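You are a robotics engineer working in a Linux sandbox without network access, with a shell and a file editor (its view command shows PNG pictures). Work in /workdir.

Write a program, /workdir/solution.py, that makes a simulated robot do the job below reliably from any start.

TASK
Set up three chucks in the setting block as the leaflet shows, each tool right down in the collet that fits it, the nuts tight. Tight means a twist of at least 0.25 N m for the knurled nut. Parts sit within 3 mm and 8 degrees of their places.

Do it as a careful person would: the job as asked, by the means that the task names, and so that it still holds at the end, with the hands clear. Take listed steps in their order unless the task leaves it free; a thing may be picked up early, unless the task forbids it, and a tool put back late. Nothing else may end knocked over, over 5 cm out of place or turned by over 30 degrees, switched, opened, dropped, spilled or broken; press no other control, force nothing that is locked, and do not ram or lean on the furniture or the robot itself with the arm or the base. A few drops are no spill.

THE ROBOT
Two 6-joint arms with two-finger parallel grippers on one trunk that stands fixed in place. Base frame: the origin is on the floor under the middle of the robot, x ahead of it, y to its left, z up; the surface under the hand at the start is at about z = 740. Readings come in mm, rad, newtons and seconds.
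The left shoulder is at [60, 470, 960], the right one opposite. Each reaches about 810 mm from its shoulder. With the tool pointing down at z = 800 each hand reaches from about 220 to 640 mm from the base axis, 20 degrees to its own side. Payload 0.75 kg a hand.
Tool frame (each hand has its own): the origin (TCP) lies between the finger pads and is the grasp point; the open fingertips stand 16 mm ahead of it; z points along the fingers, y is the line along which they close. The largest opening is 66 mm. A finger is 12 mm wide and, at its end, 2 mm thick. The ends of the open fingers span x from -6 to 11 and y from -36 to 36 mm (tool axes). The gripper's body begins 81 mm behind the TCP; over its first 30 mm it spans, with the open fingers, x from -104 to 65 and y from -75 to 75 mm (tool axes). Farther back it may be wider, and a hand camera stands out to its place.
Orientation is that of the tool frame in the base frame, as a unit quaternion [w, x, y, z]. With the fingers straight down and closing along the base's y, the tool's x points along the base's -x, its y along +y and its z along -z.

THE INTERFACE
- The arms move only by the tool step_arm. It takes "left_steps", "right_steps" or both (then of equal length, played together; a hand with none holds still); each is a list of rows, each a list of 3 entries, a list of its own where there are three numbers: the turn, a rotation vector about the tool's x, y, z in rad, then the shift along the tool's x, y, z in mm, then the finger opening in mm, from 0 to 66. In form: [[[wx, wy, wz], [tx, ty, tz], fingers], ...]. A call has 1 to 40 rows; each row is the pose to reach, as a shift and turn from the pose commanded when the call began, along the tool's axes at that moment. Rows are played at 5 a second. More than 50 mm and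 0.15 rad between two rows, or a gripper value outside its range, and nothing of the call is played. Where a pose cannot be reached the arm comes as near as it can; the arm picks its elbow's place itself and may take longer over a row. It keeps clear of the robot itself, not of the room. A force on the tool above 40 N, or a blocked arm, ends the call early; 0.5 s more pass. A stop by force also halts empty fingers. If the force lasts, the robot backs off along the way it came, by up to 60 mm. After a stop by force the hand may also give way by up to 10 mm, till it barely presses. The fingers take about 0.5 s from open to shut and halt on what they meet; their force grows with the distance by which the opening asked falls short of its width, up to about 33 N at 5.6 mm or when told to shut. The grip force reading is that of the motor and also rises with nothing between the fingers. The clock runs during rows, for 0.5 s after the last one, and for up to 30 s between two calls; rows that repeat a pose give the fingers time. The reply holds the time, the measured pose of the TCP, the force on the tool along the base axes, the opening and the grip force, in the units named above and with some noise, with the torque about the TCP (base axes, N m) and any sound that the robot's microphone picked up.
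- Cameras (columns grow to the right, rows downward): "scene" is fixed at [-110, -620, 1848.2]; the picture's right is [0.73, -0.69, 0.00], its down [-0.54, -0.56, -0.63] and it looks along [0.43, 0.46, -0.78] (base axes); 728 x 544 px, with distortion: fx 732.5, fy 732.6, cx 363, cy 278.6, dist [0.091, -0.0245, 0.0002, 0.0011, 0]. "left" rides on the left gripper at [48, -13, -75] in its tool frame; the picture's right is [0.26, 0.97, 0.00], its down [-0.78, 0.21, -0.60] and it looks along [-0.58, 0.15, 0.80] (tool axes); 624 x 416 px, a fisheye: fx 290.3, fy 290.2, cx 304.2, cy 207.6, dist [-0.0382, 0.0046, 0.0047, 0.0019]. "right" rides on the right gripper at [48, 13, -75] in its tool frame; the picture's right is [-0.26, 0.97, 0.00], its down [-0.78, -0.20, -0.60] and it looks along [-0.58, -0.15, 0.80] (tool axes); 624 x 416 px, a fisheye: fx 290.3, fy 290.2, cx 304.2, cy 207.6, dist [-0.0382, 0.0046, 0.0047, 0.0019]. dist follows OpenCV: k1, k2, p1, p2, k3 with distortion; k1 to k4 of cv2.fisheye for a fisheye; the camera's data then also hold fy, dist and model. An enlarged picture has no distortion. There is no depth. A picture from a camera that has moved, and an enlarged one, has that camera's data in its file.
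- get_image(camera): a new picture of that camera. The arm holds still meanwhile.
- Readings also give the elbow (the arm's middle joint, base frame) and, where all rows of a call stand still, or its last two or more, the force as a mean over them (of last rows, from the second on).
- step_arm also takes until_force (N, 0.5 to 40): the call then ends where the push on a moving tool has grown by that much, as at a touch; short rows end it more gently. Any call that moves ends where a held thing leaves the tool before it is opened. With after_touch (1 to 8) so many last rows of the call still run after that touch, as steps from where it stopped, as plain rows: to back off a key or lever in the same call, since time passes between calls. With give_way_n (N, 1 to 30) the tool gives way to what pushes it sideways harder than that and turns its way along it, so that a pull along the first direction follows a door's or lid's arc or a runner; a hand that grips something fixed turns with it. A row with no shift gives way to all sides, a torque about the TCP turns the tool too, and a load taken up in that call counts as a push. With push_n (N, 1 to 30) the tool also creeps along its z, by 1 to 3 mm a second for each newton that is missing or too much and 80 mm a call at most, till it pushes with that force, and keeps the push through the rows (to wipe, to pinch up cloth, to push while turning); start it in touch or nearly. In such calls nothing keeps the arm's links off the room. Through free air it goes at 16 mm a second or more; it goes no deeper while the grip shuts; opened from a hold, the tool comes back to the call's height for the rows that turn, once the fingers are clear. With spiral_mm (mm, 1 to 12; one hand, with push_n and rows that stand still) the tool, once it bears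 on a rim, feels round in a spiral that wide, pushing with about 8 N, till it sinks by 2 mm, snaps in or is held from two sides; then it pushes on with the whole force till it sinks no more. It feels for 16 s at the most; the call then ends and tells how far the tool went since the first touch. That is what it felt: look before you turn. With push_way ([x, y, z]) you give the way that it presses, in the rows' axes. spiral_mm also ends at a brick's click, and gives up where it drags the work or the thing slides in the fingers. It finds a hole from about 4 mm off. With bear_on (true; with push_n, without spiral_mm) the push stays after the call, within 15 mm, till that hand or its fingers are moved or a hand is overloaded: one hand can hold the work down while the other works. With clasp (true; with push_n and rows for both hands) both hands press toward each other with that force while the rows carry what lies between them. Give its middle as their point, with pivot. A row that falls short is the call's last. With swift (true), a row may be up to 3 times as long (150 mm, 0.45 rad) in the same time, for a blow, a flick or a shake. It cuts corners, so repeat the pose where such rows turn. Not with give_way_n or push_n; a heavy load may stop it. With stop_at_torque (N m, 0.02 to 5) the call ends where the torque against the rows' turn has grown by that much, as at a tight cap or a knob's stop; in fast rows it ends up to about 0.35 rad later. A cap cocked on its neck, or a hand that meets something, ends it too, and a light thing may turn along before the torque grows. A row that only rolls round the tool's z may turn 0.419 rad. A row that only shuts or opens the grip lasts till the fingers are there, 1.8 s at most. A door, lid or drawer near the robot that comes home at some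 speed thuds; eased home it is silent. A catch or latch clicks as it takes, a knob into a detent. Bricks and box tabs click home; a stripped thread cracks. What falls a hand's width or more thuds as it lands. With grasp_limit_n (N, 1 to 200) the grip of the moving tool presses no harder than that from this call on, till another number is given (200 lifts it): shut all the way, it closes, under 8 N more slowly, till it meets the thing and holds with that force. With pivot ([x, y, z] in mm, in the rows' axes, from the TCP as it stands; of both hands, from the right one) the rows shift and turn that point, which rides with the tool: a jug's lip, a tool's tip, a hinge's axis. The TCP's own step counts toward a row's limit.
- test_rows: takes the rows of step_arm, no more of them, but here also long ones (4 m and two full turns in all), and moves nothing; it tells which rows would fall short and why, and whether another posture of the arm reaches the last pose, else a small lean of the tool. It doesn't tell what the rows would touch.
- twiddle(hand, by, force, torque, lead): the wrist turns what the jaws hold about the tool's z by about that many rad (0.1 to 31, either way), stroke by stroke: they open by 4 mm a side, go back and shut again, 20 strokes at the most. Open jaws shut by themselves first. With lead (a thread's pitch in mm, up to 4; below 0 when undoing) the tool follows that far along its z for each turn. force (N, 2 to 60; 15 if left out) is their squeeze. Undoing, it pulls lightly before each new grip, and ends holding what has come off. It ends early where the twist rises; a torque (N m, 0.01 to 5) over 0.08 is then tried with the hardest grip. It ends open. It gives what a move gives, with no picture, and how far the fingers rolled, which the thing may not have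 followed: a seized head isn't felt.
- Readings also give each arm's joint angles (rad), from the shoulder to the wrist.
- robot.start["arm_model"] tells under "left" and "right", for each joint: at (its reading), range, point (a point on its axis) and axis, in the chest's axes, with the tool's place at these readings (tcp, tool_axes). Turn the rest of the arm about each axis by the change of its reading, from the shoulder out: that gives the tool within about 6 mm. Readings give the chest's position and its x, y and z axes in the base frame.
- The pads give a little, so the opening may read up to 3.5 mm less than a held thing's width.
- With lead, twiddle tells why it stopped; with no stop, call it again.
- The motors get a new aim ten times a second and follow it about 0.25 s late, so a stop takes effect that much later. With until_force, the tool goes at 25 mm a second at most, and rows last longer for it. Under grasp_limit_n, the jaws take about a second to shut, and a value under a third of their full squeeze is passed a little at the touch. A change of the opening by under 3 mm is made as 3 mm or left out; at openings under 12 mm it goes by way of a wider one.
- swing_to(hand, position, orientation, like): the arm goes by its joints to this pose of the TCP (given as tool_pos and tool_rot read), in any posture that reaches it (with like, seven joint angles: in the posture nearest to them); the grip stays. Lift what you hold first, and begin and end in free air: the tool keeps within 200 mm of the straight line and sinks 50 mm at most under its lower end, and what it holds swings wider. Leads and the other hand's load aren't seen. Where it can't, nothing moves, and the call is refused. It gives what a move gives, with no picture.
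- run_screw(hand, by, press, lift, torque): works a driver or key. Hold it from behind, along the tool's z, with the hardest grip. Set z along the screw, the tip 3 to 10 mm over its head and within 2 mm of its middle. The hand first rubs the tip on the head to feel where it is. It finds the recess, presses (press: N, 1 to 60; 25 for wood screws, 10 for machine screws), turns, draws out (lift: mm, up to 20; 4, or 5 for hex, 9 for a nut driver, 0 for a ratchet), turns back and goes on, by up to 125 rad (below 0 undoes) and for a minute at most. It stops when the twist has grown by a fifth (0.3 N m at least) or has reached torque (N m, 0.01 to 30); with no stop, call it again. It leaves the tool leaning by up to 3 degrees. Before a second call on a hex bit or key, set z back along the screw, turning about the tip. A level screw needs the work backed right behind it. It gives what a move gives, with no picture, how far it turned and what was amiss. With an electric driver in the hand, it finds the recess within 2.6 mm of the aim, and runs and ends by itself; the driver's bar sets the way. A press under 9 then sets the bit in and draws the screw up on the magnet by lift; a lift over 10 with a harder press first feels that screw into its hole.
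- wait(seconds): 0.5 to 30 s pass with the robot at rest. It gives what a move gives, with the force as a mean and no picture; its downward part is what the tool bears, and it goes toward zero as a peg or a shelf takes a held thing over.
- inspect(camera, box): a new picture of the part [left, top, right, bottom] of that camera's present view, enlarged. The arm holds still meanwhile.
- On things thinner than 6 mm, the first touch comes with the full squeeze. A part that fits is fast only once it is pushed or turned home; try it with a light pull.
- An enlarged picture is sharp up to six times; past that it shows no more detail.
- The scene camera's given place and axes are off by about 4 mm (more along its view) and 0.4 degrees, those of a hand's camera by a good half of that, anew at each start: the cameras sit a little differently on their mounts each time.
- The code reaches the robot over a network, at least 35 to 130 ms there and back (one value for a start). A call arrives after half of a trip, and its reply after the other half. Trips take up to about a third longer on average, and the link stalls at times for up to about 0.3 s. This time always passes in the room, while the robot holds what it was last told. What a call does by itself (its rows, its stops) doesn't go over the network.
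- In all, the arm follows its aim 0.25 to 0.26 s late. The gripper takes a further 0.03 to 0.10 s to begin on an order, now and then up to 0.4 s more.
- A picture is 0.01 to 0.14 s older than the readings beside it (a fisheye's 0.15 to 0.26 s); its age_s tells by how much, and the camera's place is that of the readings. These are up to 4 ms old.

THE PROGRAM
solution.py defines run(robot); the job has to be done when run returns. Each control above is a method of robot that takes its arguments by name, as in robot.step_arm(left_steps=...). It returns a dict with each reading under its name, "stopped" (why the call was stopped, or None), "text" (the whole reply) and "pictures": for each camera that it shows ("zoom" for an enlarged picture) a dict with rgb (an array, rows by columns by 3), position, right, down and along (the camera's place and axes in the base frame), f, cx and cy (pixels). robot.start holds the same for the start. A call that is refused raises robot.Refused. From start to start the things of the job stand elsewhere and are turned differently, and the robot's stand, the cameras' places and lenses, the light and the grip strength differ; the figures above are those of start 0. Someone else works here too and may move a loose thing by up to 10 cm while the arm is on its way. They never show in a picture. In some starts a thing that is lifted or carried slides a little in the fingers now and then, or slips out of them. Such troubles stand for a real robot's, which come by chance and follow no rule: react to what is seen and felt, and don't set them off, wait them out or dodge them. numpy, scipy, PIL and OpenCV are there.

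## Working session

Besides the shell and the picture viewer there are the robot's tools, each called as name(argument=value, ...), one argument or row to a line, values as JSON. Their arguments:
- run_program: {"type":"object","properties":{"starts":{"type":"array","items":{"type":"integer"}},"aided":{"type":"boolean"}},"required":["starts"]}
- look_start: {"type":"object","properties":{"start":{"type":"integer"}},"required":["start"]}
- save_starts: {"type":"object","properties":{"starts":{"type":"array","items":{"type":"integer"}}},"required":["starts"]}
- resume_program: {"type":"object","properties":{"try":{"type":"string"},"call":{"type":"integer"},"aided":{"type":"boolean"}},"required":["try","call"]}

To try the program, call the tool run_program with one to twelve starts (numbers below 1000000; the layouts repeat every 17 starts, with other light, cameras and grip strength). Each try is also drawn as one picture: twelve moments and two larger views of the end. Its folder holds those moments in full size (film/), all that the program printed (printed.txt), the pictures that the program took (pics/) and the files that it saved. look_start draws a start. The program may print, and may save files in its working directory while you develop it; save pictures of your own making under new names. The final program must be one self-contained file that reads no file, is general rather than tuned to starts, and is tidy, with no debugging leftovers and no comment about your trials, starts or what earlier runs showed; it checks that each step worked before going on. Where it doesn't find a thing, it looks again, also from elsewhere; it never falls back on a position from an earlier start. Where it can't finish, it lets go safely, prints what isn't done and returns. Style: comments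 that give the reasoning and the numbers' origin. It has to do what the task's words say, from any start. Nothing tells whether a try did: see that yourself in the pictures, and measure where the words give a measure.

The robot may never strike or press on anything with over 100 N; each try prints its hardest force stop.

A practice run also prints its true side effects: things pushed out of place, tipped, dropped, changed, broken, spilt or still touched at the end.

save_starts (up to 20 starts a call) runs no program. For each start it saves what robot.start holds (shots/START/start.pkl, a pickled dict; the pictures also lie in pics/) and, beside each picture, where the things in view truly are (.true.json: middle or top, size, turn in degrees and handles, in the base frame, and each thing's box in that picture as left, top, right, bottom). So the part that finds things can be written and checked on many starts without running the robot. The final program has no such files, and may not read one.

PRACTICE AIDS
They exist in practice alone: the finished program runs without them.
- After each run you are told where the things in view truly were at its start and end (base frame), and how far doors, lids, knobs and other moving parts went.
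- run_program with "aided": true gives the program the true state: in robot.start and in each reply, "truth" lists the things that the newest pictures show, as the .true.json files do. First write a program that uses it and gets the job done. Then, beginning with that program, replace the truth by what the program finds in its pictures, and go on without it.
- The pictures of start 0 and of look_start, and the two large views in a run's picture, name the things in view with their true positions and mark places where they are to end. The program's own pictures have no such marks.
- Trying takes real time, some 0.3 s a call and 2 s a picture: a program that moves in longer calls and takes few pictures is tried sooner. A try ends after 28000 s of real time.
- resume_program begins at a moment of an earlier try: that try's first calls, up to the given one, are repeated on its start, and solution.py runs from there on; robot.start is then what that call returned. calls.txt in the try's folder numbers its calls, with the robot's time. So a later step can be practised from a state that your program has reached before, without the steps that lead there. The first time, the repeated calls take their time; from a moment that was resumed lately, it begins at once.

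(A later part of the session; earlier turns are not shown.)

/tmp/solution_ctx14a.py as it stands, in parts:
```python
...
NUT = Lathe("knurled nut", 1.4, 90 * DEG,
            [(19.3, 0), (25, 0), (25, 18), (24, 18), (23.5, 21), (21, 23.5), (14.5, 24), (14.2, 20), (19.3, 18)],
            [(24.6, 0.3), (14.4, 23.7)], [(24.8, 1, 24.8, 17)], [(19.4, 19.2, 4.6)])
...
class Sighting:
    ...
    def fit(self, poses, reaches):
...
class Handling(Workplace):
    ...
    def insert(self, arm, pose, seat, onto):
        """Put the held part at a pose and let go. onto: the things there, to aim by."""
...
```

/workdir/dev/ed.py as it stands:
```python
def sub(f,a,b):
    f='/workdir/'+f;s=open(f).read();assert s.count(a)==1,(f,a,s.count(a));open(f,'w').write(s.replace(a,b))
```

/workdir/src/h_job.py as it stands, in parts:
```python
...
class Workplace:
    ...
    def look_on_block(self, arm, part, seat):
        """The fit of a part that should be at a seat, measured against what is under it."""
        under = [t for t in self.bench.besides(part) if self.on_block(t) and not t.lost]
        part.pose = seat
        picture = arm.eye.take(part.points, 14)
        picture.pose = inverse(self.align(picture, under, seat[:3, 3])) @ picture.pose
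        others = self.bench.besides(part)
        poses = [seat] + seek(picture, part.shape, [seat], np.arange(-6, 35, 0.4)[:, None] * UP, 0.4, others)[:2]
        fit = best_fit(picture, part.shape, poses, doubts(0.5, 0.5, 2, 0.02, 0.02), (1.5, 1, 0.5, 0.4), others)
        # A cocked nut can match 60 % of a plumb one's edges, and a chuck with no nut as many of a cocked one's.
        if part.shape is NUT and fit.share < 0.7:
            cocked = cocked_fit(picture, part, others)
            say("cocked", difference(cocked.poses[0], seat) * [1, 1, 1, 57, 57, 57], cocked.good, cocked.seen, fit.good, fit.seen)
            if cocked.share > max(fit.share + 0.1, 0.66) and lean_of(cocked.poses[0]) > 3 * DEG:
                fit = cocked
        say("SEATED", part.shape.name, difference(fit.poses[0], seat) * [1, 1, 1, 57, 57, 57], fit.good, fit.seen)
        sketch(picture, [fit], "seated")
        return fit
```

run_program(
  starts=[409,403,405,411,412,413],
)

```text
start 409: the program ran to its end; ended at 1506 s after 830 calls; force stops 0; side effects: none; picture: runs/057_start409/film.png
truly, at the start (base frame, mm): chuck body middle [481.0, -145.0, 773.0], turned -8.0 degrees; small collet middle [439.0, 70.0, 760.0], turned -79.0 degrees; edge finder middle [507.0, -313.0, 790.0], turned -115.0 degrees; chuck body middle [539.0, 196.0, 773.0], turned -88.0 degrees; medium collet middle [368.0, 52.0, 760.0], turned 75.0 degrees; reamer middle [457.0, -290.0, 794.0], turned -115.0 degrees; chuck body middle [620.0, 207.0, 773.0], turned -138.0 degrees; large collet middle [482.0, -81.0, 760.0], turned 17.0 degrees; test bar middle [556.0, -337.0, 788.0], turned -115.0 degrees; knurled nut middle [411.0, -117.0, 752.0], turned 4.0 degrees; knurled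 nut middle [369.0, -232.0, 752.0], turned 63.0 degrees; knurled nut middle [373.0, -339.0, 752.0], turned -54.0 degrees; locking pin middle [450.0, 266.0, 764.0], turned -90.0 degrees; tool block middle [507.0, -313.0, 757.0], turned -115.0 degrees; pin rest middle [450.0, 255.0, 752.0], turned -90.0 degrees; letter t type middle [417.0, 381.0, 767.0], turned -90.0 degrees
truly, at the end (base frame, mm): chuck body middle [590.0, -185.0, 783.0], turned -90.0 degrees; small collet middle [590.0, -34.0, 810.0], turned -79.0 degrees; edge finder middle [590.0, -34.0, 834.0], turned -125.0 degrees; chuck body middle [590.0, -35.0, 783.0], turned -92.0 degrees; medium collet middle [590.0, -111.0, 810.0], turned 27.0 degrees; reamer middle [590.0, -111.0, 838.0], turned -163.0 degrees; chuck body middle [590.0, -110.0, 783.0], turned -92.0 degrees; large collet middle [590.0, -185.0, 810.0], turned -21.0 degrees; test bar middle [590.0, -185.0, 832.0], turned -43.0 degrees; knurled nut middle [590.0, -35.0, 819.0], turned 1.0 degrees; knurled nut middle [590.0, -110.0, 819.0], turned 40.0 degrees; knurled nut middle [590.0, -185.0, 819.0], turned -129.0 degrees
T1: the chuck body is not seen in the fingers
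T2: TEST
All three chucks are set up and tight.

start 403: the program ran to its end; ended at 1321 s after 718 calls; force stops 0; side effects: none; picture: runs/057_start403/film.png
truly, at the start (base frame, mm): chuck body middle [587.0, 28.0, 773.0], turned 111.0 degrees; small collet middle [419.0, 4.0, 760.0], turned -167.0 degrees; edge finder middle [533.0, -259.0, 790.0], turned -89.0 degrees; chuck body middle [340.0, 45.0, 773.0], turned 98.0 degrees; medium collet middle [423.0, 145.0, 760.0], turned -85.0 degrees; reamer middle [478.0, -261.0, 794.0], turned -89.0 degrees; chuck body middle [514.0, 211.0, 773.0], turned -89.0 degrees; large collet middle [312.0, -179.0, 760.0], turned 22.0 degrees; test bar middle [588.0, -258.0, 788.0], turned -89.0 degrees; knurled nut middle [387.0, -96.0, 752.0], turned 153.0 degrees; knurled nut middle [338.0, -263.0, 752.0], turned -115.0 degrees; knurled nut middle [381.0, -362.0, 752.0], turned -11.0 degrees; locking pin middle [400.0, 266.0, 764.0], turned -90.0 degrees; tool block middle [533.0, -259.0, 757.0], turned -89.0 degrees; pin rest middle [400.0, 255.0, 752.0], turned -90.0 degrees; letter t type middle [367.0, 381.0, 767.0], turned -90.0 degrees
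truly, at the end (base frame, mm): chuck body middle [540.0, -185.0, 783.0], turned -91.0 degrees; small collet middle [541.0, -35.0, 810.0], turned 139.0 degrees; edge finder middle [541.0, -34.0, 834.0], turned -164.0 degrees; chuck body middle [540.0, -110.0, 783.0], turned 88.0 degrees; medium collet middle [540.0, -110.0, 810.0], turned -59.0 degrees; reamer middle [540.0, -110.0, 838.0], turned -161.0 degrees; chuck body middle [540.0, -35.0, 783.0], turned -94.0 degrees; large collet middle [539.0, -185.0, 810.0], turned 78.0 degrees; test bar middle [540.0, -185.0, 832.0], turned -160.0 degrees; knurled nut middle [540.0, -35.0, 819.0], turned 139.0 degrees; knurled nut middle [540.0, -110.0, 819.0], turned 168.0 degrees; knurled nut middle [540.0, -185.0, 819.0], turned -97.0 degrees
T2: TEST
T2: the knurled nut is not where it was
All three chucks are set up and tight.

start 405: the program ran to its end; ended at 1565 s after 835 calls; force stops 0; side effects: none; picture: runs/057_start405/film.png
truly, at the start (base frame, mm): chuck body middle [399.0, -151.0, 773.0], turned -22.0 degrees; small collet middle [325.0, 38.0, 760.0], turned 98.0 degrees; edge finder middle [517.0, -300.0, 790.0], turned -77.0 degrees; chuck body middle [574.0, -121.0, 773.0], turned 156.0 degrees; medium collet middle [271.0, -34.0, 760.0], turned 104.0 degrees; reamer middle [463.0, -312.0, 794.0], turned -77.0 degrees; chuck body middle [571.0, 13.0, 773.0], turned 10.0 degrees; large collet middle [385.0, 8.0, 760.0], turned 157.0 degrees; test bar middle [571.0, -288.0, 788.0], turned -77.0 degrees; knurled nut middle [312.0, -104.0, 752.0], turned 9.0 degrees; knurled nut middle [277.0, -226.0, 752.0], turned -86.0 degrees; knurled nut middle [275.0, -340.0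, 752.0], turned 151.0 degrees; locator screw middle [408.0, -475.0, 767.0], turned -90.0 degrees; tool block middle [517.0, -300.0, 757.0], turned -77.0 degrees; screw block middle [408.0, -475.0, 754.0], turned -90.0 degrees; hub blank middle [510.0, -510.0, 754.0], turned -90.0 degrees
truly, at the end (base frame, mm): chuck body middle [490.0, -185.0, 783.0], turned 87.0 degrees; small collet middle [489.0, -35.0, 810.0], turned 87.0 degrees; edge finder middle [489.0, -35.0, 834.0], turned 36.0 degrees; chuck body middle [490.0, -110.0, 783.0], turned 90.0 degrees; medium collet middle [489.0, -110.0, 810.0], turned -61.0 degrees; reamer middle [489.0, -110.0, 838.0], turned -149.0 degrees; chuck body middle [490.0, -35.0, 783.0], turned 88.0 degrees; large collet middle [490.0, -184.0, 810.0], turned 148.0 degrees; test bar middle [490.0, -184.0, 832.0], turned -118.0 degrees; knurled nut middle [490.0, -35.0, 819.0], turned 4.0 degrees; knurled nut middle [490.0, -110.0, 819.0], turned 159.0 degrees; knurled nut middle [490.0, -185.0, 819.0], turned -3.0 degrees; locking pin middle [350.0, 266.0, 764.0], turned -90.0 degrees; letter t type middle [317.0, 381.0, 767.0], turned -90.0 degrees
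T2: the chuck body is not where it was
T2: TEST
T1: the knurled nut is not home
All three chucks are set up and tight.

start 411: the program ran to its end; ended at 1343 s after 737 calls; force stops 0; side effects: none; picture: runs/057_start411/film.png
truly, at the start (base frame, mm): chuck body middle [405.0, -23.0, 773.0], turned 90.0 degrees; small collet middle [393.0, 135.0, 760.0], turned -159.0 degrees; edge finder middle [504.0, -170.0, 790.0], turned -59.0 degrees; chuck body middle [423.0, 43.0, 773.0], turned -157.0 degrees; medium collet middle [322.0, 160.0, 760.0], turned 94.0 degrees; reamer middle [457.0, -198.0, 794.0], turned -59.0 degrees; chuck body middle [624.0, -51.0, 773.0], turned 43.0 degrees; large collet middle [343.0, 211.0, 760.0], turned 8.0 degrees; test bar middle [551.0, -141.0, 788.0], turned -59.0 degrees; knurled nut middle [304.0, -18.0, 752.0], turned -81.0 degrees; knurled nut middle [363.0, -92.0, 752.0], turned -1.0 degrees; knurled nut middle [337.0, -186.0, 752.0], turned -28.0 degrees; tool block middle [504.0, -170.0, 757.0], turned -59.0 degrees; locator screw middle [458.0, -325.0, 767.0], turned -90.0 degrees; chuck block middle [525.0, 232.0, 755.0], turned -90.0 degrees; locking pin middle [400.0, 416.0, 764.0], turned -90.0 degrees
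truly, at the end (base frame, mm): chuck body middle [540.0, 40.0, 783.0], turned 88.0 degrees; small collet middle [540.0, 115.0, 810.0], turned 110.0 degrees; edge finder middle [540.0, 115.0, 834.0], turned 20.0 degrees; chuck body middle [540.0, 115.0, 783.0], turned -89.0 degrees; medium collet middle [540.0, 40.0, 810.0], turned -33.0 degrees; reamer middle [540.0, 40.0, 838.0], turned -106.0 degrees; chuck body middle [540.0, -35.0, 783.0], turned 88.0 degrees; large collet middle [539.0, -35.0, 810.0], turned -72.0 degrees; test bar middle [539.0, -35.0, 832.0], turned -85.0 degrees; knurled nut middle [540.0, 115.0, 819.0], turned -105.0 degrees; knurled nut middle [540.0, 40.0, 819.0], turned 66.0 degrees; knurled nut middle [540.0, -35.0, 819.0], turned -98.0 degrees
T2: TEST
T1: the knurled nut is not home
All three chucks are set up and tight.

start 412: the program ran to its end; ended at 1424 s after 805 calls; force stops 0; side effects: none; picture: runs/057_start412/film.png
truly, at the start (base frame, mm): chuck body middle [499.0, 304.0, 773.0], turned -114.0 degrees; small collet middle [339.0, 172.0, 760.0], turned -15.0 degrees; edge finder middle [453.0, -229.0, 790.0], turned -60.0 degrees; chuck body middle [386.0, 87.0, 773.0], turned 53.0 degrees; medium collet middle [425.0, 249.0, 760.0], turned -2.0 degrees; reamer middle [405.0, -256.0, 794.0], turned -60.0 degrees; chuck body middle [388.0, -18.0, 773.0], turned 83.0 degrees; large collet middle [282.0, 78.0, 760.0], turned 83.0 degrees; test bar middle [501.0, -201.0, 788.0], turned -60.0 degrees; knurled nut middle [278.0, -15.0, 752.0], turned -94.0 degrees; knurled nut middle [375.0, -112.0, 752.0], turned -66.0 degrees; knurled nut middle [302.0, -230.0, 752.0], turned -94.0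 degrees; locking pin middle [350.0, 366.0, 764.0], turned -90.0 degrees; chuck block middle [475.0, 182.0, 755.0], turned -90.0 degrees; pin rest middle [350.0, 355.0, 752.0], turned -90.0 degrees; letter h type middle [363.0, 481.0, 767.0], turned -90.0 degrees
truly, at the end (base frame, mm): chuck body middle [490.0, 65.0, 783.0], turned -89.0 degrees; small collet middle [490.0, 65.0, 810.0], turned -143.0 degrees; edge finder middle [490.0, 65.0, 834.0], turned -130.0 degrees; chuck body middle [490.0, -10.0, 783.0], turned 87.0 degrees; medium collet middle [490.0, -10.0, 810.0], turned -124.0 degrees; reamer middle [490.0, -10.0, 838.0], turned 31.0 degrees; chuck body middle [490.0, -85.0, 783.0], turned 89.0 degrees; large collet middle [489.0, -85.0, 810.0], turned 8.0 degrees; test bar middle [489.0, -85.0, 832.0], turned -146.0 degrees; knurled nut middle [490.0, 65.0, 819.0], turned -91.0 degrees; knurled nut middle [490.0, -10.0, 819.0], turned -78.0 degrees; knurled nut middle [490.0, -85.0, 819.0], turned -170.0 degrees; locking pin middle [350.0, 366.0, 764.0], turned -90.0 degrees
T2: the chuck body slipped out of the fingers
T2: TEST
T1: the knurled nut is not home
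All three chucks are set up and tight.

start 413: the program ran to its end; ended at 1221 s after 674 calls; force stops 0; side effects: none; picture: runs/057_start413/film.png
truly, at the start (base frame, mm): chuck body middle [277.0, 97.0, 773.0], turned -63.0 degrees; small collet middle [276.0, -66.0, 760.0], turned 134.0 degrees; edge finder middle [494.0, -422.0, 790.0], turned -102.0 degrees; chuck body middle [395.0, -194.0, 773.0], turned 124.0 degrees; medium collet middle [408.0, 84.0, 760.0], turned 156.0 degrees; reamer middle [440.0, -410.0, 794.0], turned -102.0 degrees; chuck body middle [533.0, 28.0, 773.0], turned -44.0 degrees; large collet middle [379.0, -119.0, 760.0], turned 117.0 degrees; test bar middle [548.0, -433.0, 788.0], turned -102.0 degrees; knurled nut middle [283.0, -148.0, 752.0], turned -172.0 degrees; knurled nut middle [337.0, -282.0, 752.0], turned -146.0 degrees; knurled nut middle [293.0, -418.0, 752.0], turned -111.0 degrees; locking pin middle [350.0, 166.0, 764.0], turned -90.0 degrees; pin rest middle [350.0, 155.0, 752.0], turned -90.0 degrees; chuck block middle [481.0, -25.0, 755.0], turned -81.0 degrees; letter h type middle [363.0, 281.0, 767.0], turned -90.0 degrees
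truly, at the end (base frame, mm): chuck body middle [490.0, -135.0, 783.0], turned -93.0 degrees; small collet middle [490.0, -136.0, 810.0], turned 46.0 degrees; edge finder middle [490.0, -135.0, 834.0], turned 176.0 degrees; chuck body middle [490.0, -285.0, 783.0], turned -90.0 degrees; medium collet middle [490.0, -210.0, 810.0], turned 143.0 degrees; reamer middle [490.0, -210.0, 838.0], turned 178.0 degrees; chuck body middle [490.0, -210.0, 783.0], turned -91.0 degrees; large collet middle [490.0, -285.0, 810.0], turned 116.0 degrees; test bar middle [490.0, -285.0, 832.0], turned -163.0 degrees; knurled nut middle [490.0, -135.0, 819.0], turned 53.0 degrees; knurled nut middle [490.0, -210.0, 819.0], turned -10.0 degrees; knurled nut middle [490.0, -285.0, 819.0], turned -97.0 degrees; letter t type middle [317.0, 281.0, 767.0], turned -90.0 degrees; letter x type middle [317.0, 327.0, 767.0], turned -90.0 degrees; locking pin middle [350.0, 166.0, 764.0], turned -90.0 degrees; letter h type middle [363.0, 281.0, 767.0], turned -90.0 degrees
T2: TEST
All three chucks are set up and tight.
```

```bash
cd /workdir; for s in 409 403 405 411 412 413; do echo == $s; grep -E "COCK|cocked|PRINT" -A0 runs/057_start$s/out.txt | grep -v "^--" | cut -c1-120 | grep -v "All three"; done; echo; awk '/COCK knurled nut 0/{f=1} f&&/sweep/{exit} f' runs/057_start405/out.txt | grep -v "lower\|align" | cut -c1-140 | head -30
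```

```text
== 409
[109 240] PRINT T1: the chuck body is not seen in the fingers
[196 363] PRINT T2: TEST
[290 483] COCK medium collet 1 25.4 5.8 11
[481 713] COCK knurled nut 0 12.8 3.3 10
[621 1053] COCK knurled nut 1 12.1 3.4 6
[759 1316] COCK knurled nut 2 10.5 4.0 6
== 403
[123 227] PRINT T2: TEST
[243 404] COCK medium collet 1 24.0 4.6 13
[423 625] COCK knurled nut 0 8.4 3.9 5
[427 629] cocked [ 1.06 -0.07  1.56  0.1   0.12 -0.  ] 31 40 24 40
[505 871] PRINT T2: the knurled nut is not where it was
[545 927] COCK knurled nut 1 11.4 3.7 5
[647 1135] COCK knurled nut 2 9.9 2.8 10
== 405
[119 243] PRINT T2: the chuck body is not where it was
[235 463] PRINT T2: TEST
[334 594] COCK medium collet 1 24.5 6.7 22
[527 830] COCK knurled nut 0 10.6 3.6 4
[531 834] cocked [ -0.62   0.35  -0.38  16.05 -10.72   0.  ] 34 38 13 38
[534 839] cocked [ -1.04  -0.09  -0.41  15.74 -10.34  -0.02] 36 38 14 39
[537 846] cocked [ -0.72  -1.17  -0.31  16.05 -10.66  -0.01] 34 43 15 44
[541 861] cocked [ -1.28  -0.72  -0.68  15.56 -10.85   0.07] 35 44 13 43
[541 861] PRINT T1: the knurled nut is not home
[638 1108] cocked [-0.8   0.26  0.39  0.44  0.13 -0.  ] 32 42 28 42
[665 1152] COCK knurled nut 1 10.2 2.7 6
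[764 1373] COCK knurled nut 2 8.6 3.4 6
== 411
[113 221] PRINT T2: TEST
[216 374] COCK medium collet 1 23.5 4.8 20
[389 600] COCK knurled nut 0 11.6 3.6 4
[393 604] cocked [ -1.45   1.09   0.24 -16.74  -6.9   -0.2 ] 33 38 14 37
[396 608] cocked [ -1.28   0.79   0.05 -16.09  -7.77  -0.36] 34 38 12 39
[399 614] cocked [ -1.69   0.74  -0.16 -16.44  -9.06   0.29] 34 42 12 43
[403 629] cocked [ -0.05   1.92  -0.52 -16.12  -9.43   0.2 ] 37 42 19 44
[403 629] PRINT T1: the knurled nut is not home
[524 872] COCK knurled nut 1 9.2 3.2 10
[633 1099] cocked [-1.47  0.75  0.38 -0.11  4.11 -0.01] 28 41 20 39
[666 1150] COCK knurled nut 2 9.0 2.9 5
== 412
[103 217] PRINT T2: the chuck body slipped out of the fingers
[151 288] PRINT T2: TEST
[255 432] COCK medium collet 1 25.7 4.4 17
[439 671] COCK knurled nut 0 11.2 3.7 8
[443 675] cocked [-1.88  0.92  0.69 -0.11 16.48 -0.02] 25 39 13 36
[446 680] cocked [-0.1   2.16 -0.64  2.25 20.92  0.34] 34 39 12 39
[450 687] cocked [-3.79  4.32 -0.19  5.98 16.89  0.05] 22 33 19 43
[454 704] cocked [-4.05  3.18 -0.44  6.46 17.04  0.12] 24 33 15 43
[454 704] PRINT T1: the knurled nut is not home
[583 960] COCK knurled nut 1 11.0 3.2 5
[732 1243] COCK knurled nut 2 9.3 2.6 6
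== 413
[117 208] PRINT T2: TEST
[223 358] COCK medium collet 1 24.2 7.0 11
[403 589] COCK knurled nut 0 10.6 3.8 9
[502 826] COCK knurled nut 1 12.6 2.5 6
[571 1000] cocked [-0.13 -0.45 -0.36  1.04  3.85  0.05] 26 36 23 34
[600 1042] COCK knurled nut 2 12.1 3.2 8
[604 1046] cocked [ 0.38 -1.62 -0.29  0.6   0.15 -0.  ] 34 36 25 36

[527 830] COCK knurled nut 0 10.6 3.6 4
[531 834] cocked [ -0.62   0.35  -0.38  16.05 -10.72   0.  ] 34 38 13 38
[531 834] SEATED knurled nut [ -0.62   0.35  -0.38  16.05 -10.72   0.  ] 34 38
[534 839] cocked [ -1.04  -0.09  -0.41  15.74 -10.34  -0.02] 36 38 14 39
[534 839] SEATED knurled nut [ -1.04  -0.09  -0.41  15.74 -10.34  -0.02] 36 38
[537 846] cocked [ -0.72  -1.17  -0.31  16.05 -10.66  -0.01] 34 43 15 44
[537 846] SEATED knurled nut [ -0.72  -1.17  -0.31  16.05 -10.66  -0.01] 34 43
[541 861] cocked [ -1.28  -0.72  -0.68  15.56 -10.85   0.07] 35 44 13 43
[541 861] SEATED knurled nut [ -1.28  -0.72  -0.68  15.56 -10.85   0.07] 35 44
[541 861] PRINT T1: the knurled nut is not home
[543 863] grasp knurled nut [498.08 -36.84 821.44] right cost 0.7 tilt 30 12.5 0 9
[546 869] locate knurled nut [ 0.26  0.12 -0.19] 33 40
[548 871] locate knurled nut [-0.48  0.4  -0.37] 38 42
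[549 873] gap 49.4 32.4
[550 873] in hand knurled nut True [ 0.3  0.1  0.1  0.  -0.   0. ] 14/42 [ 0.3 -0.4  1.1 -0.  -0.2  0. ] 35/42 [ 0.3 -0.4  1.1 -0.  -0.2  0.
[552 876] in hand knurled nut False [ 0.3  0.   0.2 -0.  -1.2  0. ] 37/48 [ 0.3  0.   0.2 -0.  -1.2 -0. ] 38/48 [ 0.3  0.   0.2 -0.  -1.2 -0
[552 876] turn cost 0.1150644346300512
[555 880] in hand knurled nut False [-0.1 -0.   0.  -0.  -0.1 -0. ] 40/48 [-0.1 -0.   0.  -0.  -0.1 -0. ] 40/48 [-0.1 -0.   0.  -0.  -0.1 -0
[557 882] in hand knurled nut False [ 0.1 -0.  -0.1 -0.   0.1 -0. ] 38/48 [ 0.1 -0.  -0.1 -0.   0.1 -0. ] 38/48 [ 0.1 -0.  -0.1 -0.   0.1 -0
[559 886] in hand knurled nut False [-0.1 -0.   0.2 -0.  -0.2 -0. ] 33/40 [-0.2 -0.   0.2 -0.  -0.2 -0. ] 34/40 [-0.2 -0.   0.2 -0.  -0.2 -0
[571 898] SEATED knurled nut [ 0.01  0.02 -0.09 -0.11 -0.21 -0.  ] 29 39
```

```bash
cd /workdir && cat > /tmp/ed1.py <<'E'
import sys;sys.path.insert(0,'dev')
from ed import sub
sub('src/h_job.py','''        # A cocked nut can match 60 % of a plumb one's edges, and a chuck with no nut as many of a cocked one's.
        if part.shape is NUT and fit.share < 0.7:
''','''        # A nut that has just been put on may sit cocked. It can then still match 60 % of
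        # a plumb one's edges, and a chuck with no nut at all as many of a cocked one's.
        if part.shape is NUT and part not in sum(self.stacks, []) and fit.share < 0.7:
''')
E
python3 /tmp/ed1.py; python3 dev/build.py final && python3 dev/lint.py; diff /tmp/solution_ctx14a.py solution.py; rm -rf /tmp/src_ctx14b; cp -r src /tmp/src_ctx14b; cp solution.py /tmp/solution_ctx14b.py; grep -nE "open\(|pickle|say\(|sketch\(|truth|import " solution.py
```

```text
unused arg edges eye
undefined []
2480 lines
['                # The flats have under 2 degrees of play, so after a miss they are tried to either side.']
1292a1293,1300
> def cocked_fit(picture, nut, others):
>     """The fit of a nut that has caught askew, by up to 20 degrees, on the collet or the thread's start."""
>     poses = [motion(np.r_[0, 0, 0, lean], nut.middle) @ nut.pose for lean in grid(0.35, 0.1)]
>     shifts = (grid(6, 1.2)[:, None] + np.arange(-1, 28, 1.2)[:, None] * UP).reshape(-1, 3)
>     poses = seek(picture, NUT, poses, shifts, 0.8, others)[:10]
>     return best_fit(picture, NUT, poses, doubts(1, 1, 1, 0.05, 0.05), (2, 1.5, 1, 0.5, 0.4), others)
> 
> 
1963a1972,1977
>         # A nut that has just been put on may sit cocked. It can then still match 60 % of
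>         # a plumb one's edges, and a chuck with no nut at all as many of a cocked one's.
>         if part.shape is NUT and part not in sum(self.stacks, []) and fit.share < 0.7:
>             cocked = cocked_fit(picture, part, others)
>             if cocked.share > max(fit.share + 0.1, 0.66) and lean_of(cocked.poses[0]) > 3 * DEG:
>                 fit = cocked
2260a2275,2278
>         # A body that is well into its socket would jam if pulled; it is left there, and checked later.
>         if arm.held and any(length((arm.held_pose - self.socket(k))[:3, 3]) < SEATS[0].safe for k in range(3)):
>             arm.held.lost = True
>             self.let_go(arm)
2318,2321c2336,2344
<         for part in [t for t in self.bench.things if t.lost and t.shape in CHUCKS[k][level:level + 1]]:
<             if length((part.pose - self.socket(k))[:2, 3]) < 25:
<                 if self.is_home(None, part, self.seat(k, level), SEATS[level].slack):
<                     stack.append(part)
---
>         for shape in CHUCKS[k][level:level + 1]:
>             parts = [t for t in self.bench.things
>                      if t.lost and t.shape is shape and length((t.pose - self.socket(k))[:2, 3]) < 25]
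>             # One that no survey has found again may be what is in the way.
>             if not parts and self.missing([shape], sum(shape in chuck for chuck in CHUCKS)):
>                 parts = [Thing(shape, self.seat(k, level))]
>                 self.bench.things += parts
>             if parts and self.is_home(None, parts[0], self.seat(k, level), SEATS[level].slack):
>                 stack.append(parts[0])
9:from collections import namedtuple
10:from copy import copy
11:from itertools import chain, islice, permutations
13:import cv2
14:import numpy as np
15:from scipy.optimize import least_squares
16:from scipy.spatial.distance import cdist
17:from scipy.spatial.transform import Rotation
511:    The readings differ from the truth by a fixed offset in each joint and by the
```

run_program(
  starts=[513,514,515,516,517,518,519,520,521,522,523,524],
)

```text
start 513: the program ran to its end; ended at 1271 s after 683 calls; force stops 0; side effects: none; picture: runs/058_start513/film.png
truly, at the start (base frame, mm): chuck body middle [405.0, -23.0, 773.0], turned 90.0 degrees; small collet middle [393.0, 135.0, 760.0], turned -159.0 degrees; edge finder middle [504.0, -170.0, 790.0], turned -59.0 degrees; chuck body middle [423.0, 43.0, 773.0], turned -157.0 degrees; medium collet middle [322.0, 160.0, 760.0], turned 94.0 degrees; reamer middle [457.0, -198.0, 794.0], turned -59.0 degrees; chuck body middle [624.0, -51.0, 773.0], turned 43.0 degrees; large collet middle [343.0, 211.0, 760.0], turned 8.0 degrees; test bar middle [551.0, -141.0, 788.0], turned -59.0 degrees; knurled nut middle [304.0, -18.0, 752.0], turned -81.0 degrees; knurled nut middle [363.0, -92.0, 752.0], turned -1.0 degrees; knurled nut middle [337.0, -186.0, 752.0], turned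 -28.0 degrees; tool block middle [504.0, -170.0, 757.0], turned -59.0 degrees; locator screw middle [458.0, -325.0, 767.0], turned -90.0 degrees; screw block middle [458.0, -325.0, 754.0], turned -90.0 degrees; bush plate middle [350.0, -395.0, 759.0], turned -90.0 degrees
truly, at the end (base frame, mm): chuck body middle [540.0, 40.0, 783.0], turned 86.0 degrees; small collet middle [540.0, 115.0, 810.0], turned 93.0 degrees; edge finder middle [540.0, 115.0, 834.0], turned -104.0 degrees; chuck body middle [540.0, 115.0, 783.0], turned -90.0 degrees; medium collet middle [540.0, 39.0, 810.0], turned -33.0 degrees; reamer middle [540.0, 40.0, 838.0], turned -86.0 degrees; chuck body middle [540.0, -35.0, 783.0], turned 90.0 degrees; large collet middle [539.0, -35.0, 810.0], turned -71.0 degrees; test bar middle [539.0, -36.0, 832.0], turned -25.0 degrees; knurled nut middle [540.0, 115.0, 819.0], turned -135.0 degrees; knurled nut middle [540.0, 40.0, 819.0], turned 64.0 degrees; knurled nut middle [540.0, -35.0, 819.0], turned -119.0 degrees
All three chucks are set up and tight.

start 514: the program ran to its end; ended at 1733 s after 920 calls; force stops 0; side effects: none; picture: runs/058_start514/film.png
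truly, at the start (base frame, mm): chuck body middle [499.0, 304.0, 773.0], turned -114.0 degrees; small collet middle [339.0, 172.0, 760.0], turned -15.0 degrees; edge finder middle [453.0, -229.0, 790.0], turned -60.0 degrees; chuck body middle [386.0, 87.0, 773.0], turned 53.0 degrees; medium collet middle [425.0, 249.0, 760.0], turned -2.0 degrees; reamer middle [405.0, -256.0, 794.0], turned -60.0 degrees; chuck body middle [388.0, -18.0, 773.0], turned 83.0 degrees; large collet middle [282.0, 78.0, 760.0], turned 83.0 degrees; test bar middle [501.0, -201.0, 788.0], turned -60.0 degrees; knurled nut middle [278.0, -15.0, 752.0], turned -94.0 degrees; knurled nut middle [375.0, -112.0, 752.0], turned -66.0 degrees; knurled nut middle [302.0, -230.0, 752.0], turned -94.0 degrees; locking pin middle [350.0, 366.0, 764.0], turned -90.0 degrees; chuck block middle [475.0, 182.0, 755.0], turned -90.0 degrees; pin rest middle [350.0, 355.0, 752.0], turned -90.0 degrees; letter h type middle [363.0, 481.0, 767.0], turned -90.0 degrees
truly, at the end (base frame, mm): chuck body middle [490.0, 65.0, 783.0], turned -91.0 degrees; small collet middle [490.0, 65.0, 810.0], turned -139.0 degrees; edge finder middle [490.0, 66.0, 834.0], turned -133.0 degrees; chuck body middle [490.0, -10.0, 783.0], turned 90.0 degrees; medium collet middle [489.0, -9.0, 810.0], turned -129.0 degrees; reamer middle [490.0, -10.0, 838.0], turned -151.0 degrees; chuck body middle [490.0, -85.0, 783.0], turned 91.0 degrees; large collet middle [490.0, -85.0, 810.0], turned 9.0 degrees; test bar middle [490.0, -85.0, 832.0], turned -139.0 degrees; knurled nut middle [490.0, 65.0, 819.0], turned -21.0 degrees; knurled nut middle [490.0, -10.0, 819.0], turned 35.0 degrees; knurled nut middle [490.0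, -85.0, 819.0], turned 126.0 degrees; locking pin middle [350.0, 366.0, 764.0], turned -90.0 degrees
T3: the chuck body slipped out of the fingers
T2: the knurled nut slipped out of the fingers
T3: the right arm stopped in row 5 (right hand): the held thing left the tool; the commanded pose is now the measured one
the knurled nut slipped out of the fingers
T3: the knurled nut slipped out of the fingers
All three chucks are set up and tight.

start 515: the program ran to its end; ended at 1171 s after 670 calls; force stops 0; side effects: none; picture: runs/058_start515/film.png
truly, at the start (base frame, mm): chuck body middle [277.0, 97.0, 773.0], turned -63.0 degrees; small collet middle [276.0, -66.0, 760.0], turned 134.0 degrees; edge finder middle [494.0, -422.0, 790.0], turned -102.0 degrees; chuck body middle [395.0, -194.0, 773.0], turned 124.0 degrees; medium collet middle [408.0, 84.0, 760.0], turned 156.0 degrees; reamer middle [440.0, -410.0, 794.0], turned -102.0 degrees; chuck body middle [533.0, 27.0, 773.0], turned -44.0 degrees; large collet middle [379.0, -119.0, 760.0], turned 117.0 degrees; test bar middle [547.0, -434.0, 788.0], turned -102.0 degrees; knurled nut middle [283.0, -148.0, 752.0], turned -172.0 degrees; knurled nut middle [337.0, -283.0, 752.0], turned -146.0 degrees; knurled nut middle [293.0, -418.0, 752.0], turned -111.0 degrees; tool block middle [494.0, -422.0, 757.0], turned -102.0 degrees; locking pin middle [350.0, 166.0, 764.0], turned -90.0 degrees; pin rest middle [350.0, 155.0, 752.0], turned -90.0 degrees; letter t type middle [317.0, 281.0, 767.0], turned -90.0 degrees
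truly, at the end (base frame, mm): chuck body middle [490.0, -135.0, 783.0], turned -93.0 degrees; small collet middle [490.0, -136.0, 810.0], turned -28.0 degrees; edge finder middle [490.0, -136.0, 834.0], turned 175.0 degrees; chuck body middle [490.0, -285.0, 783.0], turned 90.0 degrees; medium collet middle [491.0, -210.0, 810.0], turned 154.0 degrees; reamer middle [491.0, -210.0, 838.0], turned -124.0 degrees; chuck body middle [490.0, -210.0, 783.0], turned -91.0 degrees; large collet middle [490.0, -285.0, 810.0], turned 117.0 degrees; test bar middle [490.0, -285.0, 832.0], turned 179.0 degrees; knurled nut middle [490.0, -135.0, 819.0], turned -17.0 degrees; knurled nut middle [490.0, -210.0, 819.0], turned -75.0 degrees; knurled nut middle [490.0, -285.0, 819.0], turned -126.0 degrees; letter t type middle [317.0, 281.0, 767.0], turned -90.0 degrees; letter x type middle [317.0, 327.0, 767.0], turned -90.0 degrees; type block middle [340.0, 350.0, 748.0], turned -90.0 degrees; letter h type middle [363.0, 281.0, 767.0], turned -90.0 degrees
All three chucks are set up and tight.

start 516: the program ran to its end; ended at 1430 s after 769 calls; force stops 0; side effects: none; picture: runs/058_start516/film.png
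truly, at the start (base frame, mm): chuck body middle [392.0, 222.0, 773.0], turned -91.0 degrees; small collet middle [315.0, -17.0, 760.0], turned -91.0 degrees; edge finder middle [532.0, -220.0, 790.0], turned -92.0 degrees; chuck body middle [620.0, -104.0, 773.0], turned -65.0 degrees; medium collet middle [329.0, 128.0, 760.0], turned 47.0 degrees; reamer middle [477.0, -218.0, 794.0], turned -92.0 degrees; chuck body middle [631.0, 70.0, 760.0], turned 26.0 degrees; large collet middle [486.0, 62.0, 760.0], turned -178.0 degrees; test bar middle [587.0, -222.0, 788.0], turned -92.0 degrees; knurled nut middle [383.0, -84.0, 752.0], turned 25.0 degrees; knurled nut middle [360.0, -210.0, 752.0], turned 176.0 degrees; knurled nut middle [360.0, -304.0, 752.0], turned -7.0 degrees; locking pin middle [400.0, 316.0, 764.0], turned -90.0 degrees; tool block middle [532.0, -220.0, 757.0], turned -92.0 degrees; pin rest middle [400.0, 305.0, 752.0], turned -90.0 degrees; chuck block middle [549.0, 166.0, 755.0], turned -91.0 degrees
truly, at the end (base frame, mm): chuck body middle [540.0, 15.0, 783.0], turned -91.0 degrees; small collet middle [539.0, 15.0, 810.0], turned -30.0 degrees; edge finder middle [539.0, 15.0, 834.0], turned -136.0 degrees; chuck body middle [540.0, -135.0, 783.0], turned -90.0 degrees; medium collet middle [540.0, -59.0, 810.0], turned -7.0 degrees; reamer middle [540.0, -59.0, 838.0], turned -159.0 degrees; chuck body middle [540.0, -60.0, 783.0], turned 87.0 degrees; large collet middle [539.0, -135.0, 810.0], turned -125.0 degrees; test bar middle [539.0, -135.0, 832.0], turned -130.0 degrees; knurled nut middle [540.0, 15.0, 819.0], turned -1.0 degrees; knurled nut middle [540.0, -60.0, 819.0], turned 83.0 degrees; knurled nut middle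 [540.0, -135.0, 819.0], turned -78.0 degrees; bush plate middle [350.0, -495.0, 759.0], turned -90.0 degrees
All three chucks are set up and tight.

start 517: the program ran to its end; ended at 1403 s after 730 calls; force stops 0; side effects: none; picture: runs/058_start517/film.png
truly, at the start (base frame, mm): chuck body middle [448.0, -21.0, 773.0], turned 3.0 degrees; small collet middle [326.0, 134.0, 760.0], turned -164.0 degrees; edge finder middle [535.0, -253.0, 790.0], turned -113.0 degrees; chuck body middle [482.0, 218.0, 773.0], turned 121.0 degrees; medium collet middle [316.0, 206.0, 760.0], turned 160.0 degrees; reamer middle [484.0, -231.0, 794.0], turned -113.0 degrees; chuck body middle [629.0, 179.0, 773.0], turned -19.0 degrees; large collet middle [365.0, -8.0, 760.0], turned -128.0 degrees; test bar middle [585.0, -275.0, 788.0], turned -113.0 degrees; knurled nut middle [374.0, -109.0, 752.0], turned 2.0 degrees; knurled nut middle [322.0, -179.0, 752.0], turned -179.0 degrees; knurled nut middle [398.0, -233.0, 752.0], turned -72.0 degrees; tool block middle [535.0, -253.0, 757.0], turned -113.0 degrees; chuck block middle [525.0, 132.0, 755.0], turned -90.0 degrees; locking pin middle [400.0, 316.0, 764.0], turned -90.0 degrees; pin rest middle [400.0, 305.0, 752.0], turned -90.0 degrees
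truly, at the end (base frame, mm): chuck body middle [540.0, -136.0, 783.0], turned -90.0 degrees; small collet middle [539.0, 15.0, 810.0], turned 100.0 degrees; edge finder middle [540.0, 15.0, 834.0], turned -148.0 degrees; chuck body middle [540.0, 15.0, 783.0], turned 90.0 degrees; medium collet middle [540.0, -60.0, 810.0], turned 67.0 degrees; reamer middle [540.0, -60.0, 838.0], turned 173.0 degrees; chuck body middle [540.0, -60.0, 783.0], turned -92.0 degrees; large collet middle [540.0, -136.0, 810.0], turned 135.0 degrees; test bar middle [540.0, -136.0, 832.0], turned -170.0 degrees; knurled nut middle [540.0, 15.0, 819.0], turned 37.0 degrees; knurled nut middle [540.0, -60.0, 819.0], turned 156.0 degrees; knurled nut middle [540.0, -136.0, 819.0], turned 153.0 degrees
T1: the knurled nut is not where it was
All three chucks are set up and tight.

start 518: the program ran to its end; ended at 1385 s after 732 calls; force stops 0; side effects: none; picture: runs/058_start518/film.png
truly, at the start (base frame, mm): chuck body middle [464.0, -141.0, 773.0], turned 165.0 degrees; small collet middle [342.0, 56.0, 760.0], turned 155.0 degrees; edge finder middle [541.0, -230.0, 790.0], turned -72.0 degrees; chuck body middle [625.0, -56.0, 773.0], turned -88.0 degrees; medium collet middle [308.0, 236.0, 760.0], turned -130.0 degrees; reamer middle [488.0, -247.0, 794.0], turned -72.0 degrees; chuck body middle [337.0, 140.0, 773.0], turned -126.0 degrees; large collet middle [372.0, -82.0, 760.0], turned -18.0 degrees; test bar middle [593.0, -213.0, 788.0], turned -72.0 degrees; knurled nut middle [432.0, 7.0, 752.0], turned -151.0 degrees; knurled nut middle [356.0, -161.0, 752.0], turned 147.0 degrees; knurled nut middle [383.0, -300.0, 752.0],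 turned 146.0 degrees; locking pin middle [400.0, 316.0, 764.0], turned -90.0 degrees; chuck block middle [525.0, 132.0, 755.0], turned -90.0 degrees; pin rest middle [400.0, 305.0, 752.0], turned -90.0 degrees; letter t type middle [367.0, 431.0, 767.0], turned -90.0 degrees
truly, at the end (base frame, mm): chuck body middle [540.0, -135.0, 783.0], turned 90.0 degrees; small collet middle [540.0, 15.0, 810.0], turned -106.0 degrees; edge finder middle [540.0, 15.0, 834.0], turned -117.0 degrees; chuck body middle [540.0, -60.0, 783.0], turned -92.0 degrees; medium collet middle [540.0, -59.0, 810.0], turned -78.0 degrees; reamer middle [540.0, -59.0, 838.0], turned 39.0 degrees; chuck body middle [540.0, 15.0, 783.0], turned -91.0 degrees; large collet middle [539.0, -135.0, 810.0], turned -156.0 degrees; test bar middle [539.0, -135.0, 832.0], turned -66.0 degrees; knurled nut middle [540.0, 15.0, 819.0], turned -124.0 degrees; knurled nut middle [540.0, -60.0, 819.0], turned 123.0 degrees; knurled nut middle [540.0, -135.0, 819.0], turned 71.0 degrees
All three chucks are set up and tight.

start 519: the program ran to its end; ended at 1200 s after 664 calls; force stops 0; side effects: none; picture: runs/058_start519/film.png
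truly, at the start (base frame, mm): chuck body middle [619.0, -102.0, 773.0], turned -42.0 degrees; small collet middle [315.0, -22.0, 760.0], turned 74.0 degrees; edge finder middle [559.0, -365.0, 790.0], turned -67.0 degrees; chuck body middle [416.0, -204.0, 773.0], turned -122.0 degrees; medium collet middle [347.0, 64.0, 760.0], turned -51.0 degrees; reamer middle [508.0, -386.0, 794.0], turned -67.0 degrees; chuck body middle [452.0, 102.0, 773.0], turned 172.0 degrees; large collet middle [414.0, -114.0, 760.0], turned -110.0 degrees; test bar middle [609.0, -344.0, 788.0], turned -67.0 degrees; knurled nut middle [336.0, -142.0, 752.0], turned 132.0 degrees; knurled nut middle [399.0, -348.0, 752.0], turned 108.0 degrees; knurled nut middle [324.0, -398.0, 752.0], turned -87.0 degrees; locking pin middle [400.0, 216.0, 764.0], turned -90.0 degrees; chuck block middle [503.0, 55.0, 755.0], turned -96.0 degrees; pin rest middle [400.0, 205.0, 752.0], turned -90.0 degrees; letter t type middle [367.0, 331.0, 767.0], turned -90.0 degrees
truly, at the end (base frame, mm): chuck body middle [540.0, -160.0, 783.0], turned -90.0 degrees; small collet middle [540.0, -86.0, 810.0], turned 88.0 degrees; edge finder middle [540.0, -86.0, 834.0], turned -124.0 degrees; chuck body middle [540.0, -235.0, 783.0], turned 88.0 degrees; medium collet middle [540.0, -161.0, 810.0], turned -61.0 degrees; reamer middle [540.0, -161.0, 838.0], turned 15.0 degrees; chuck body middle [540.0, -85.0, 783.0], turned 87.0 degrees; large collet middle [540.0, -235.0, 810.0], turned -114.0 degrees; test bar middle [540.0, -235.0, 832.0], turned -137.0 degrees; knurled nut middle [540.0, -85.0, 819.0], turned 117.0 degrees; knurled nut middle [540.0, -160.0, 819.0], turned 59.0 degrees; knurled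 nut middle [540.0, -235.0, 819.0], turned 5.0 degrees
All three chucks are set up and tight.

start 520: the program ran to its end; ended at 1357 s after 792 calls; force stops 0; side effects: none; picture: runs/058_start520/film.png
truly, at the start (base frame, mm): chuck body middle [307.0, -179.0, 773.0], turned 116.0 degrees; small collet middle [325.0, -111.0, 760.0], turned 130.0 degrees; edge finder middle [532.0, -352.0, 790.0], turned -80.0 degrees; chuck body middle [446.0, -31.0, 773.0], turned 175.0 degrees; medium collet middle [427.0, 100.0, 760.0], turned -159.0 degrees; reamer middle [478.0, -361.0, 794.0], turned -80.0 degrees; chuck body middle [588.0, 140.0, 773.0], turned 113.0 degrees; large collet middle [441.0, -85.0, 760.0], turned -172.0 degrees; test bar middle [586.0, -343.0, 788.0], turned -80.0 degrees; knurled nut middle [436.0, -155.0, 752.0], turned -116.0 degrees; knurled nut middle [441.0, -255.0, 752.0], turned -25.0 degrees; knurled nut middle [341.0, -283.0, 752.0], turned -91.0 degrees; locking pin middle [400.0, 216.0, 764.0], turned -90.0 degrees; pin rest middle [400.0, 205.0, 752.0], turned -90.0 degrees; chuck block middle [525.0, 32.0, 755.0], turned -90.0 degrees; letter t type middle [367.0, 331.0, 767.0], turned -90.0 degrees
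truly, at the end (base frame, mm): chuck body middle [540.0, -235.0, 783.0], turned 89.0 degrees; small collet middle [540.0, -84.0, 810.0], turned -127.0 degrees; edge finder middle [540.0, -84.0, 834.0], turned -157.0 degrees; chuck body middle [540.0, -160.0, 783.0], turned 88.0 degrees; medium collet middle [540.0, -160.0, 810.0], turned -157.0 degrees; reamer middle [540.0, -160.0, 838.0], turned -178.0 degrees; chuck body middle [540.0, -85.0, 783.0], turned 87.0 degrees; large collet middle [539.0, -234.0, 810.0], turned -127.0 degrees; test bar middle [539.0, -234.0, 832.0], turned -157.0 degrees; knurled nut middle [540.0, -85.0, 819.0], turned -140.0 degrees; knurled nut middle [540.0, -160.0, 819.0], turned -98.0 degrees; knurled nut middle [540.0, -235.0, 819.0], turned -84.0 degrees; letter t type middle [367.0, 331.0, 767.0], turned -90.0 degrees
All three chucks are set up and tight.

start 521: the program ran to its end; ended at 1286 s after 723 calls; force stops 0; side effects: none; picture: runs/058_start521/film.png
truly, at the start (base frame, mm): chuck body middle [479.0, -258.0, 773.0], turned 53.0 degrees; small collet middle [295.0, -70.0, 760.0], turned -122.0 degrees; edge finder middle [540.0, -354.0, 790.0], turned -104.0 degrees; chuck body middle [555.0, -29.0, 773.0], turned 114.0 degrees; medium collet middle [324.0, 9.0, 760.0], turned 91.0 degrees; reamer middle [487.0, -342.0, 794.0], turned -104.0 degrees; chuck body middle [504.0, 116.0, 773.0], turned -99.0 degrees; large collet middle [362.0, -63.0, 760.0], turned 158.0 degrees; test bar middle [594.0, -367.0, 788.0], turned -104.0 degrees; knurled nut middle [468.0, -134.0, 752.0], turned -114.0 degrees; knurled nut middle [321.0, -180.0, 752.0], turned 67.0 degrees; knurled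 nut middle [394.0, -259.0, 752.0], turned -78.0 degrees; locking pin middle [400.0, 216.0, 764.0], turned -90.0 degrees; pin rest middle [400.0, 205.0, 752.0], turned -90.0 degrees; chuck block middle [525.0, 32.0, 755.0], turned -90.0 degrees; tool block middle [540.0, -354.0, 757.0], turned -104.0 degrees
truly, at the end (base frame, mm): chuck body middle [540.0, -234.0, 783.0], turned 90.0 degrees; small collet middle [540.0, -85.0, 810.0], turned -105.0 degrees; edge finder middle [540.0, -85.0, 834.0], turned -136.0 degrees; chuck body middle [540.0, -160.0, 783.0], turned 90.0 degrees; medium collet middle [541.0, -159.0, 810.0], turned 87.0 degrees; reamer middle [540.0, -159.0, 838.0], turned -166.0 degrees; chuck body middle [540.0, -85.0, 783.0], turned -93.0 degrees; large collet middle [540.0, -235.0, 810.0], turned -25.0 degrees; test bar middle [540.0, -235.0, 832.0], turned -95.0 degrees; knurled nut middle [540.0, -85.0, 819.0], turned -130.0 degrees; knurled nut middle [540.0, -160.0, 819.0], turned 2.0 degrees; knurled nut middle [540.0, -234.0, 819.0], turned 173.0 degrees
T3: the chuck body slipped out of the fingers
T3: the large collet slipped out of the fingers
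All three chucks are set up and tight.

start 522: the program ran to its end; ended at 1347 s after 727 calls; force stops 0; side effects: none; picture: runs/058_start522/film.png
truly, at the start (base frame, mm): chuck body middle [587.0, 28.0, 773.0], turned 111.0 degrees; small collet middle [419.0, 4.0, 760.0], turned -167.0 degrees; edge finder middle [533.0, -259.0, 790.0], turned -89.0 degrees; chuck body middle [340.0, 45.0, 773.0], turned 98.0 degrees; medium collet middle [423.0, 145.0, 760.0], turned -85.0 degrees; reamer middle [478.0, -261.0, 794.0], turned -89.0 degrees; chuck body middle [514.0, 211.0, 773.0], turned -89.0 degrees; large collet middle [312.0, -179.0, 760.0], turned 22.0 degrees; test bar middle [588.0, -258.0, 788.0], turned -89.0 degrees; knurled nut middle [387.0, -96.0, 752.0], turned 153.0 degrees; knurled nut middle [338.0, -263.0, 752.0], turned -115.0 degrees; knurled nut middle [381.0, -362.0, 752.0], turned -11.0 degrees; tool block middle [533.0, -259.0, 757.0], turned -89.0 degrees; locking pin middle [400.0, 266.0, 764.0], turned -90.0 degrees; pin rest middle [400.0, 255.0, 752.0], turned -90.0 degrees; chuck block middle [551.0, 73.0, 755.0], turned -89.0 degrees
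truly, at the end (base frame, mm): chuck body middle [540.0, -185.0, 783.0], turned -91.0 degrees; small collet middle [540.0, -35.0, 810.0], turned 146.0 degrees; edge finder middle [540.0, -34.0, 834.0], turned -132.0 degrees; chuck body middle [540.0, -110.0, 783.0], turned 91.0 degrees; medium collet middle [540.0, -111.0, 810.0], turned -83.0 degrees; reamer middle [540.0, -111.0, 838.0], turned -127.0 degrees; chuck body middle [540.0, -35.0, 783.0], turned -92.0 degrees; large collet middle [540.0, -185.0, 810.0], turned -112.0 degrees; test bar middle [540.0, -186.0, 832.0], turned -94.0 degrees; knurled nut middle [540.0, -35.0, 819.0], turned 141.0 degrees; knurled nut middle [540.0, -110.0, 819.0], turned 146.0 degrees; knurled nut middle [540.0, -185.0, 819.0], turned -124.0 degrees
All three chucks are set up and tight.

start 523: the program ran to its end; ended at 2595 s after 1158 calls; force stops 0; side effects: none; picture: runs/058_start523/film.png
truly, at the start (base frame, mm): chuck body middle [363.0, 193.0, 773.0], turned -77.0 degrees; small collet middle [525.0, 115.0, 760.0], turned -9.0 degrees; edge finder middle [538.0, -233.0, 790.0], turned -102.0 degrees; chuck body middle [570.0, 275.0, 773.0], turned 43.0 degrees; medium collet middle [315.0, 21.0, 760.0], turned 101.0 degrees; reamer middle [484.0, -221.0, 794.0], turned -102.0 degrees; chuck body middle [616.0, -40.0, 773.0], turned 153.0 degrees; large collet middle [393.0, 64.0, 760.0], turned 2.0 degrees; test bar middle [592.0, -244.0, 788.0], turned -102.0 degrees; knurled nut middle [395.0, -4.0, 752.0], turned -82.0 degrees; knurled nut middle [366.0, -98.0, 752.0], turned -113.0 degrees; knurled nut middle [374.0, -230.0, 752.0], turned 89.0 degrees; locking pin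 middle [400.0, 366.0, 764.0], turned -90.0 degrees; tool block middle [538.0, -233.0, 757.0], turned -102.0 degrees; pin rest middle [400.0, 355.0, 752.0], turned -90.0 degrees; chuck block middle [525.0, 182.0, 755.0], turned -90.0 degrees
truly, at the end (base frame, mm): chuck body middle [540.0, -10.0, 783.0], turned -90.0 degrees; small collet middle [539.0, 65.0, 810.0], turned 35.0 degrees; edge finder middle [539.0, 66.0, 834.0], turned -145.0 degrees; chuck body middle [540.0, 65.0, 783.0], turned 91.0 degrees; medium collet middle [540.0, -9.0, 810.0], turned 29.0 degrees; reamer middle [540.0, -9.0, 838.0], turned -179.0 degrees; chuck body middle [540.0, -85.0, 783.0], turned 88.0 degrees; large collet middle [540.0, -85.0, 810.0], turned -30.0 degrees; test bar middle [540.0, -84.0, 832.0], turned -41.0 degrees; knurled nut middle [540.0, 65.0, 819.0], turned -48.0 degrees; knurled nut middle [540.0, -10.0, 819.0], turned -130.0 degrees; knurled nut middle [540.0, -85.0, 819.0], turned 21.0 degrees
T1: the chuck body is not where it was
T1: the small collet slipped out of the fingers
T1: the fingers did not close on the small collet
T1: no hand can take the small collet where it is
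All three chucks are set up and tight.

start 524: the program ran to its end; ended at 1598 s after 793 calls; force stops 0; side effects: none; picture: runs/058_start524/film.png
truly, at the start (base frame, mm): chuck body middle [399.0, -151.0, 773.0], turned -22.0 degrees; small collet middle [325.0, 38.0, 760.0], turned 98.0 degrees; edge finder middle [517.0, -300.0, 790.0], turned -77.0 degrees; chuck body middle [574.0, -121.0, 773.0], turned 156.0 degrees; medium collet middle [271.0, -34.0, 760.0], turned 104.0 degrees; reamer middle [463.0, -312.0, 794.0], turned -77.0 degrees; chuck body middle [571.0, 13.0, 773.0], turned 10.0 degrees; large collet middle [385.0, 8.0, 760.0], turned 157.0 degrees; test bar middle [571.0, -288.0, 788.0], turned -77.0 degrees; knurled nut middle [312.0, -104.0, 752.0], turned 9.0 degrees; knurled nut middle [277.0, -226.0, 752.0], turned -86.0 degrees; knurled nut middle [275.0, -340.0, 752.0], turned 151.0 degrees; chuck block middle [475.0, 82.0, 755.0], turned -90.0 degrees; locking pin middle [350.0, 266.0, 764.0], turned -90.0 degrees; tool block middle [517.0, -300.0, 757.0], turned -77.0 degrees; pin rest middle [350.0, 255.0, 752.0], turned -90.0 degrees
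truly, at the end (base frame, mm): chuck body middle [490.0, -185.0, 783.0], turned -92.0 degrees; small collet middle [490.0, -34.0, 810.0], turned 83.0 degrees; edge finder middle [490.0, -34.0, 834.0], turned -125.0 degrees; chuck body middle [490.0, -110.0, 783.0], turned 90.0 degrees; medium collet middle [490.0, -110.0, 810.0], turned -33.0 degrees; reamer middle [490.0, -110.0, 838.0], turned -178.0 degrees; chuck body middle [490.0, -35.0, 783.0], turned 87.0 degrees; large collet middle [490.0, -185.0, 810.0], turned 152.0 degrees; test bar middle [490.0, -184.0, 832.0], turned -123.0 degrees; knurled nut middle [490.0, -35.0, 819.0], turned -3.0 degrees; knurled nut middle [490.0, -185.0, 819.0], turned 119.0 degrees; knurled nut middle [490.0, -110.0, 819.0], turned 167.0 degrees; locking pin middle [350.0, 266.0, 764.0], turned -90.0 degrees; letter t type middle [317.0, 381.0, 767.0], turned -90.0 degrees
All three chucks are set up and tight.
```

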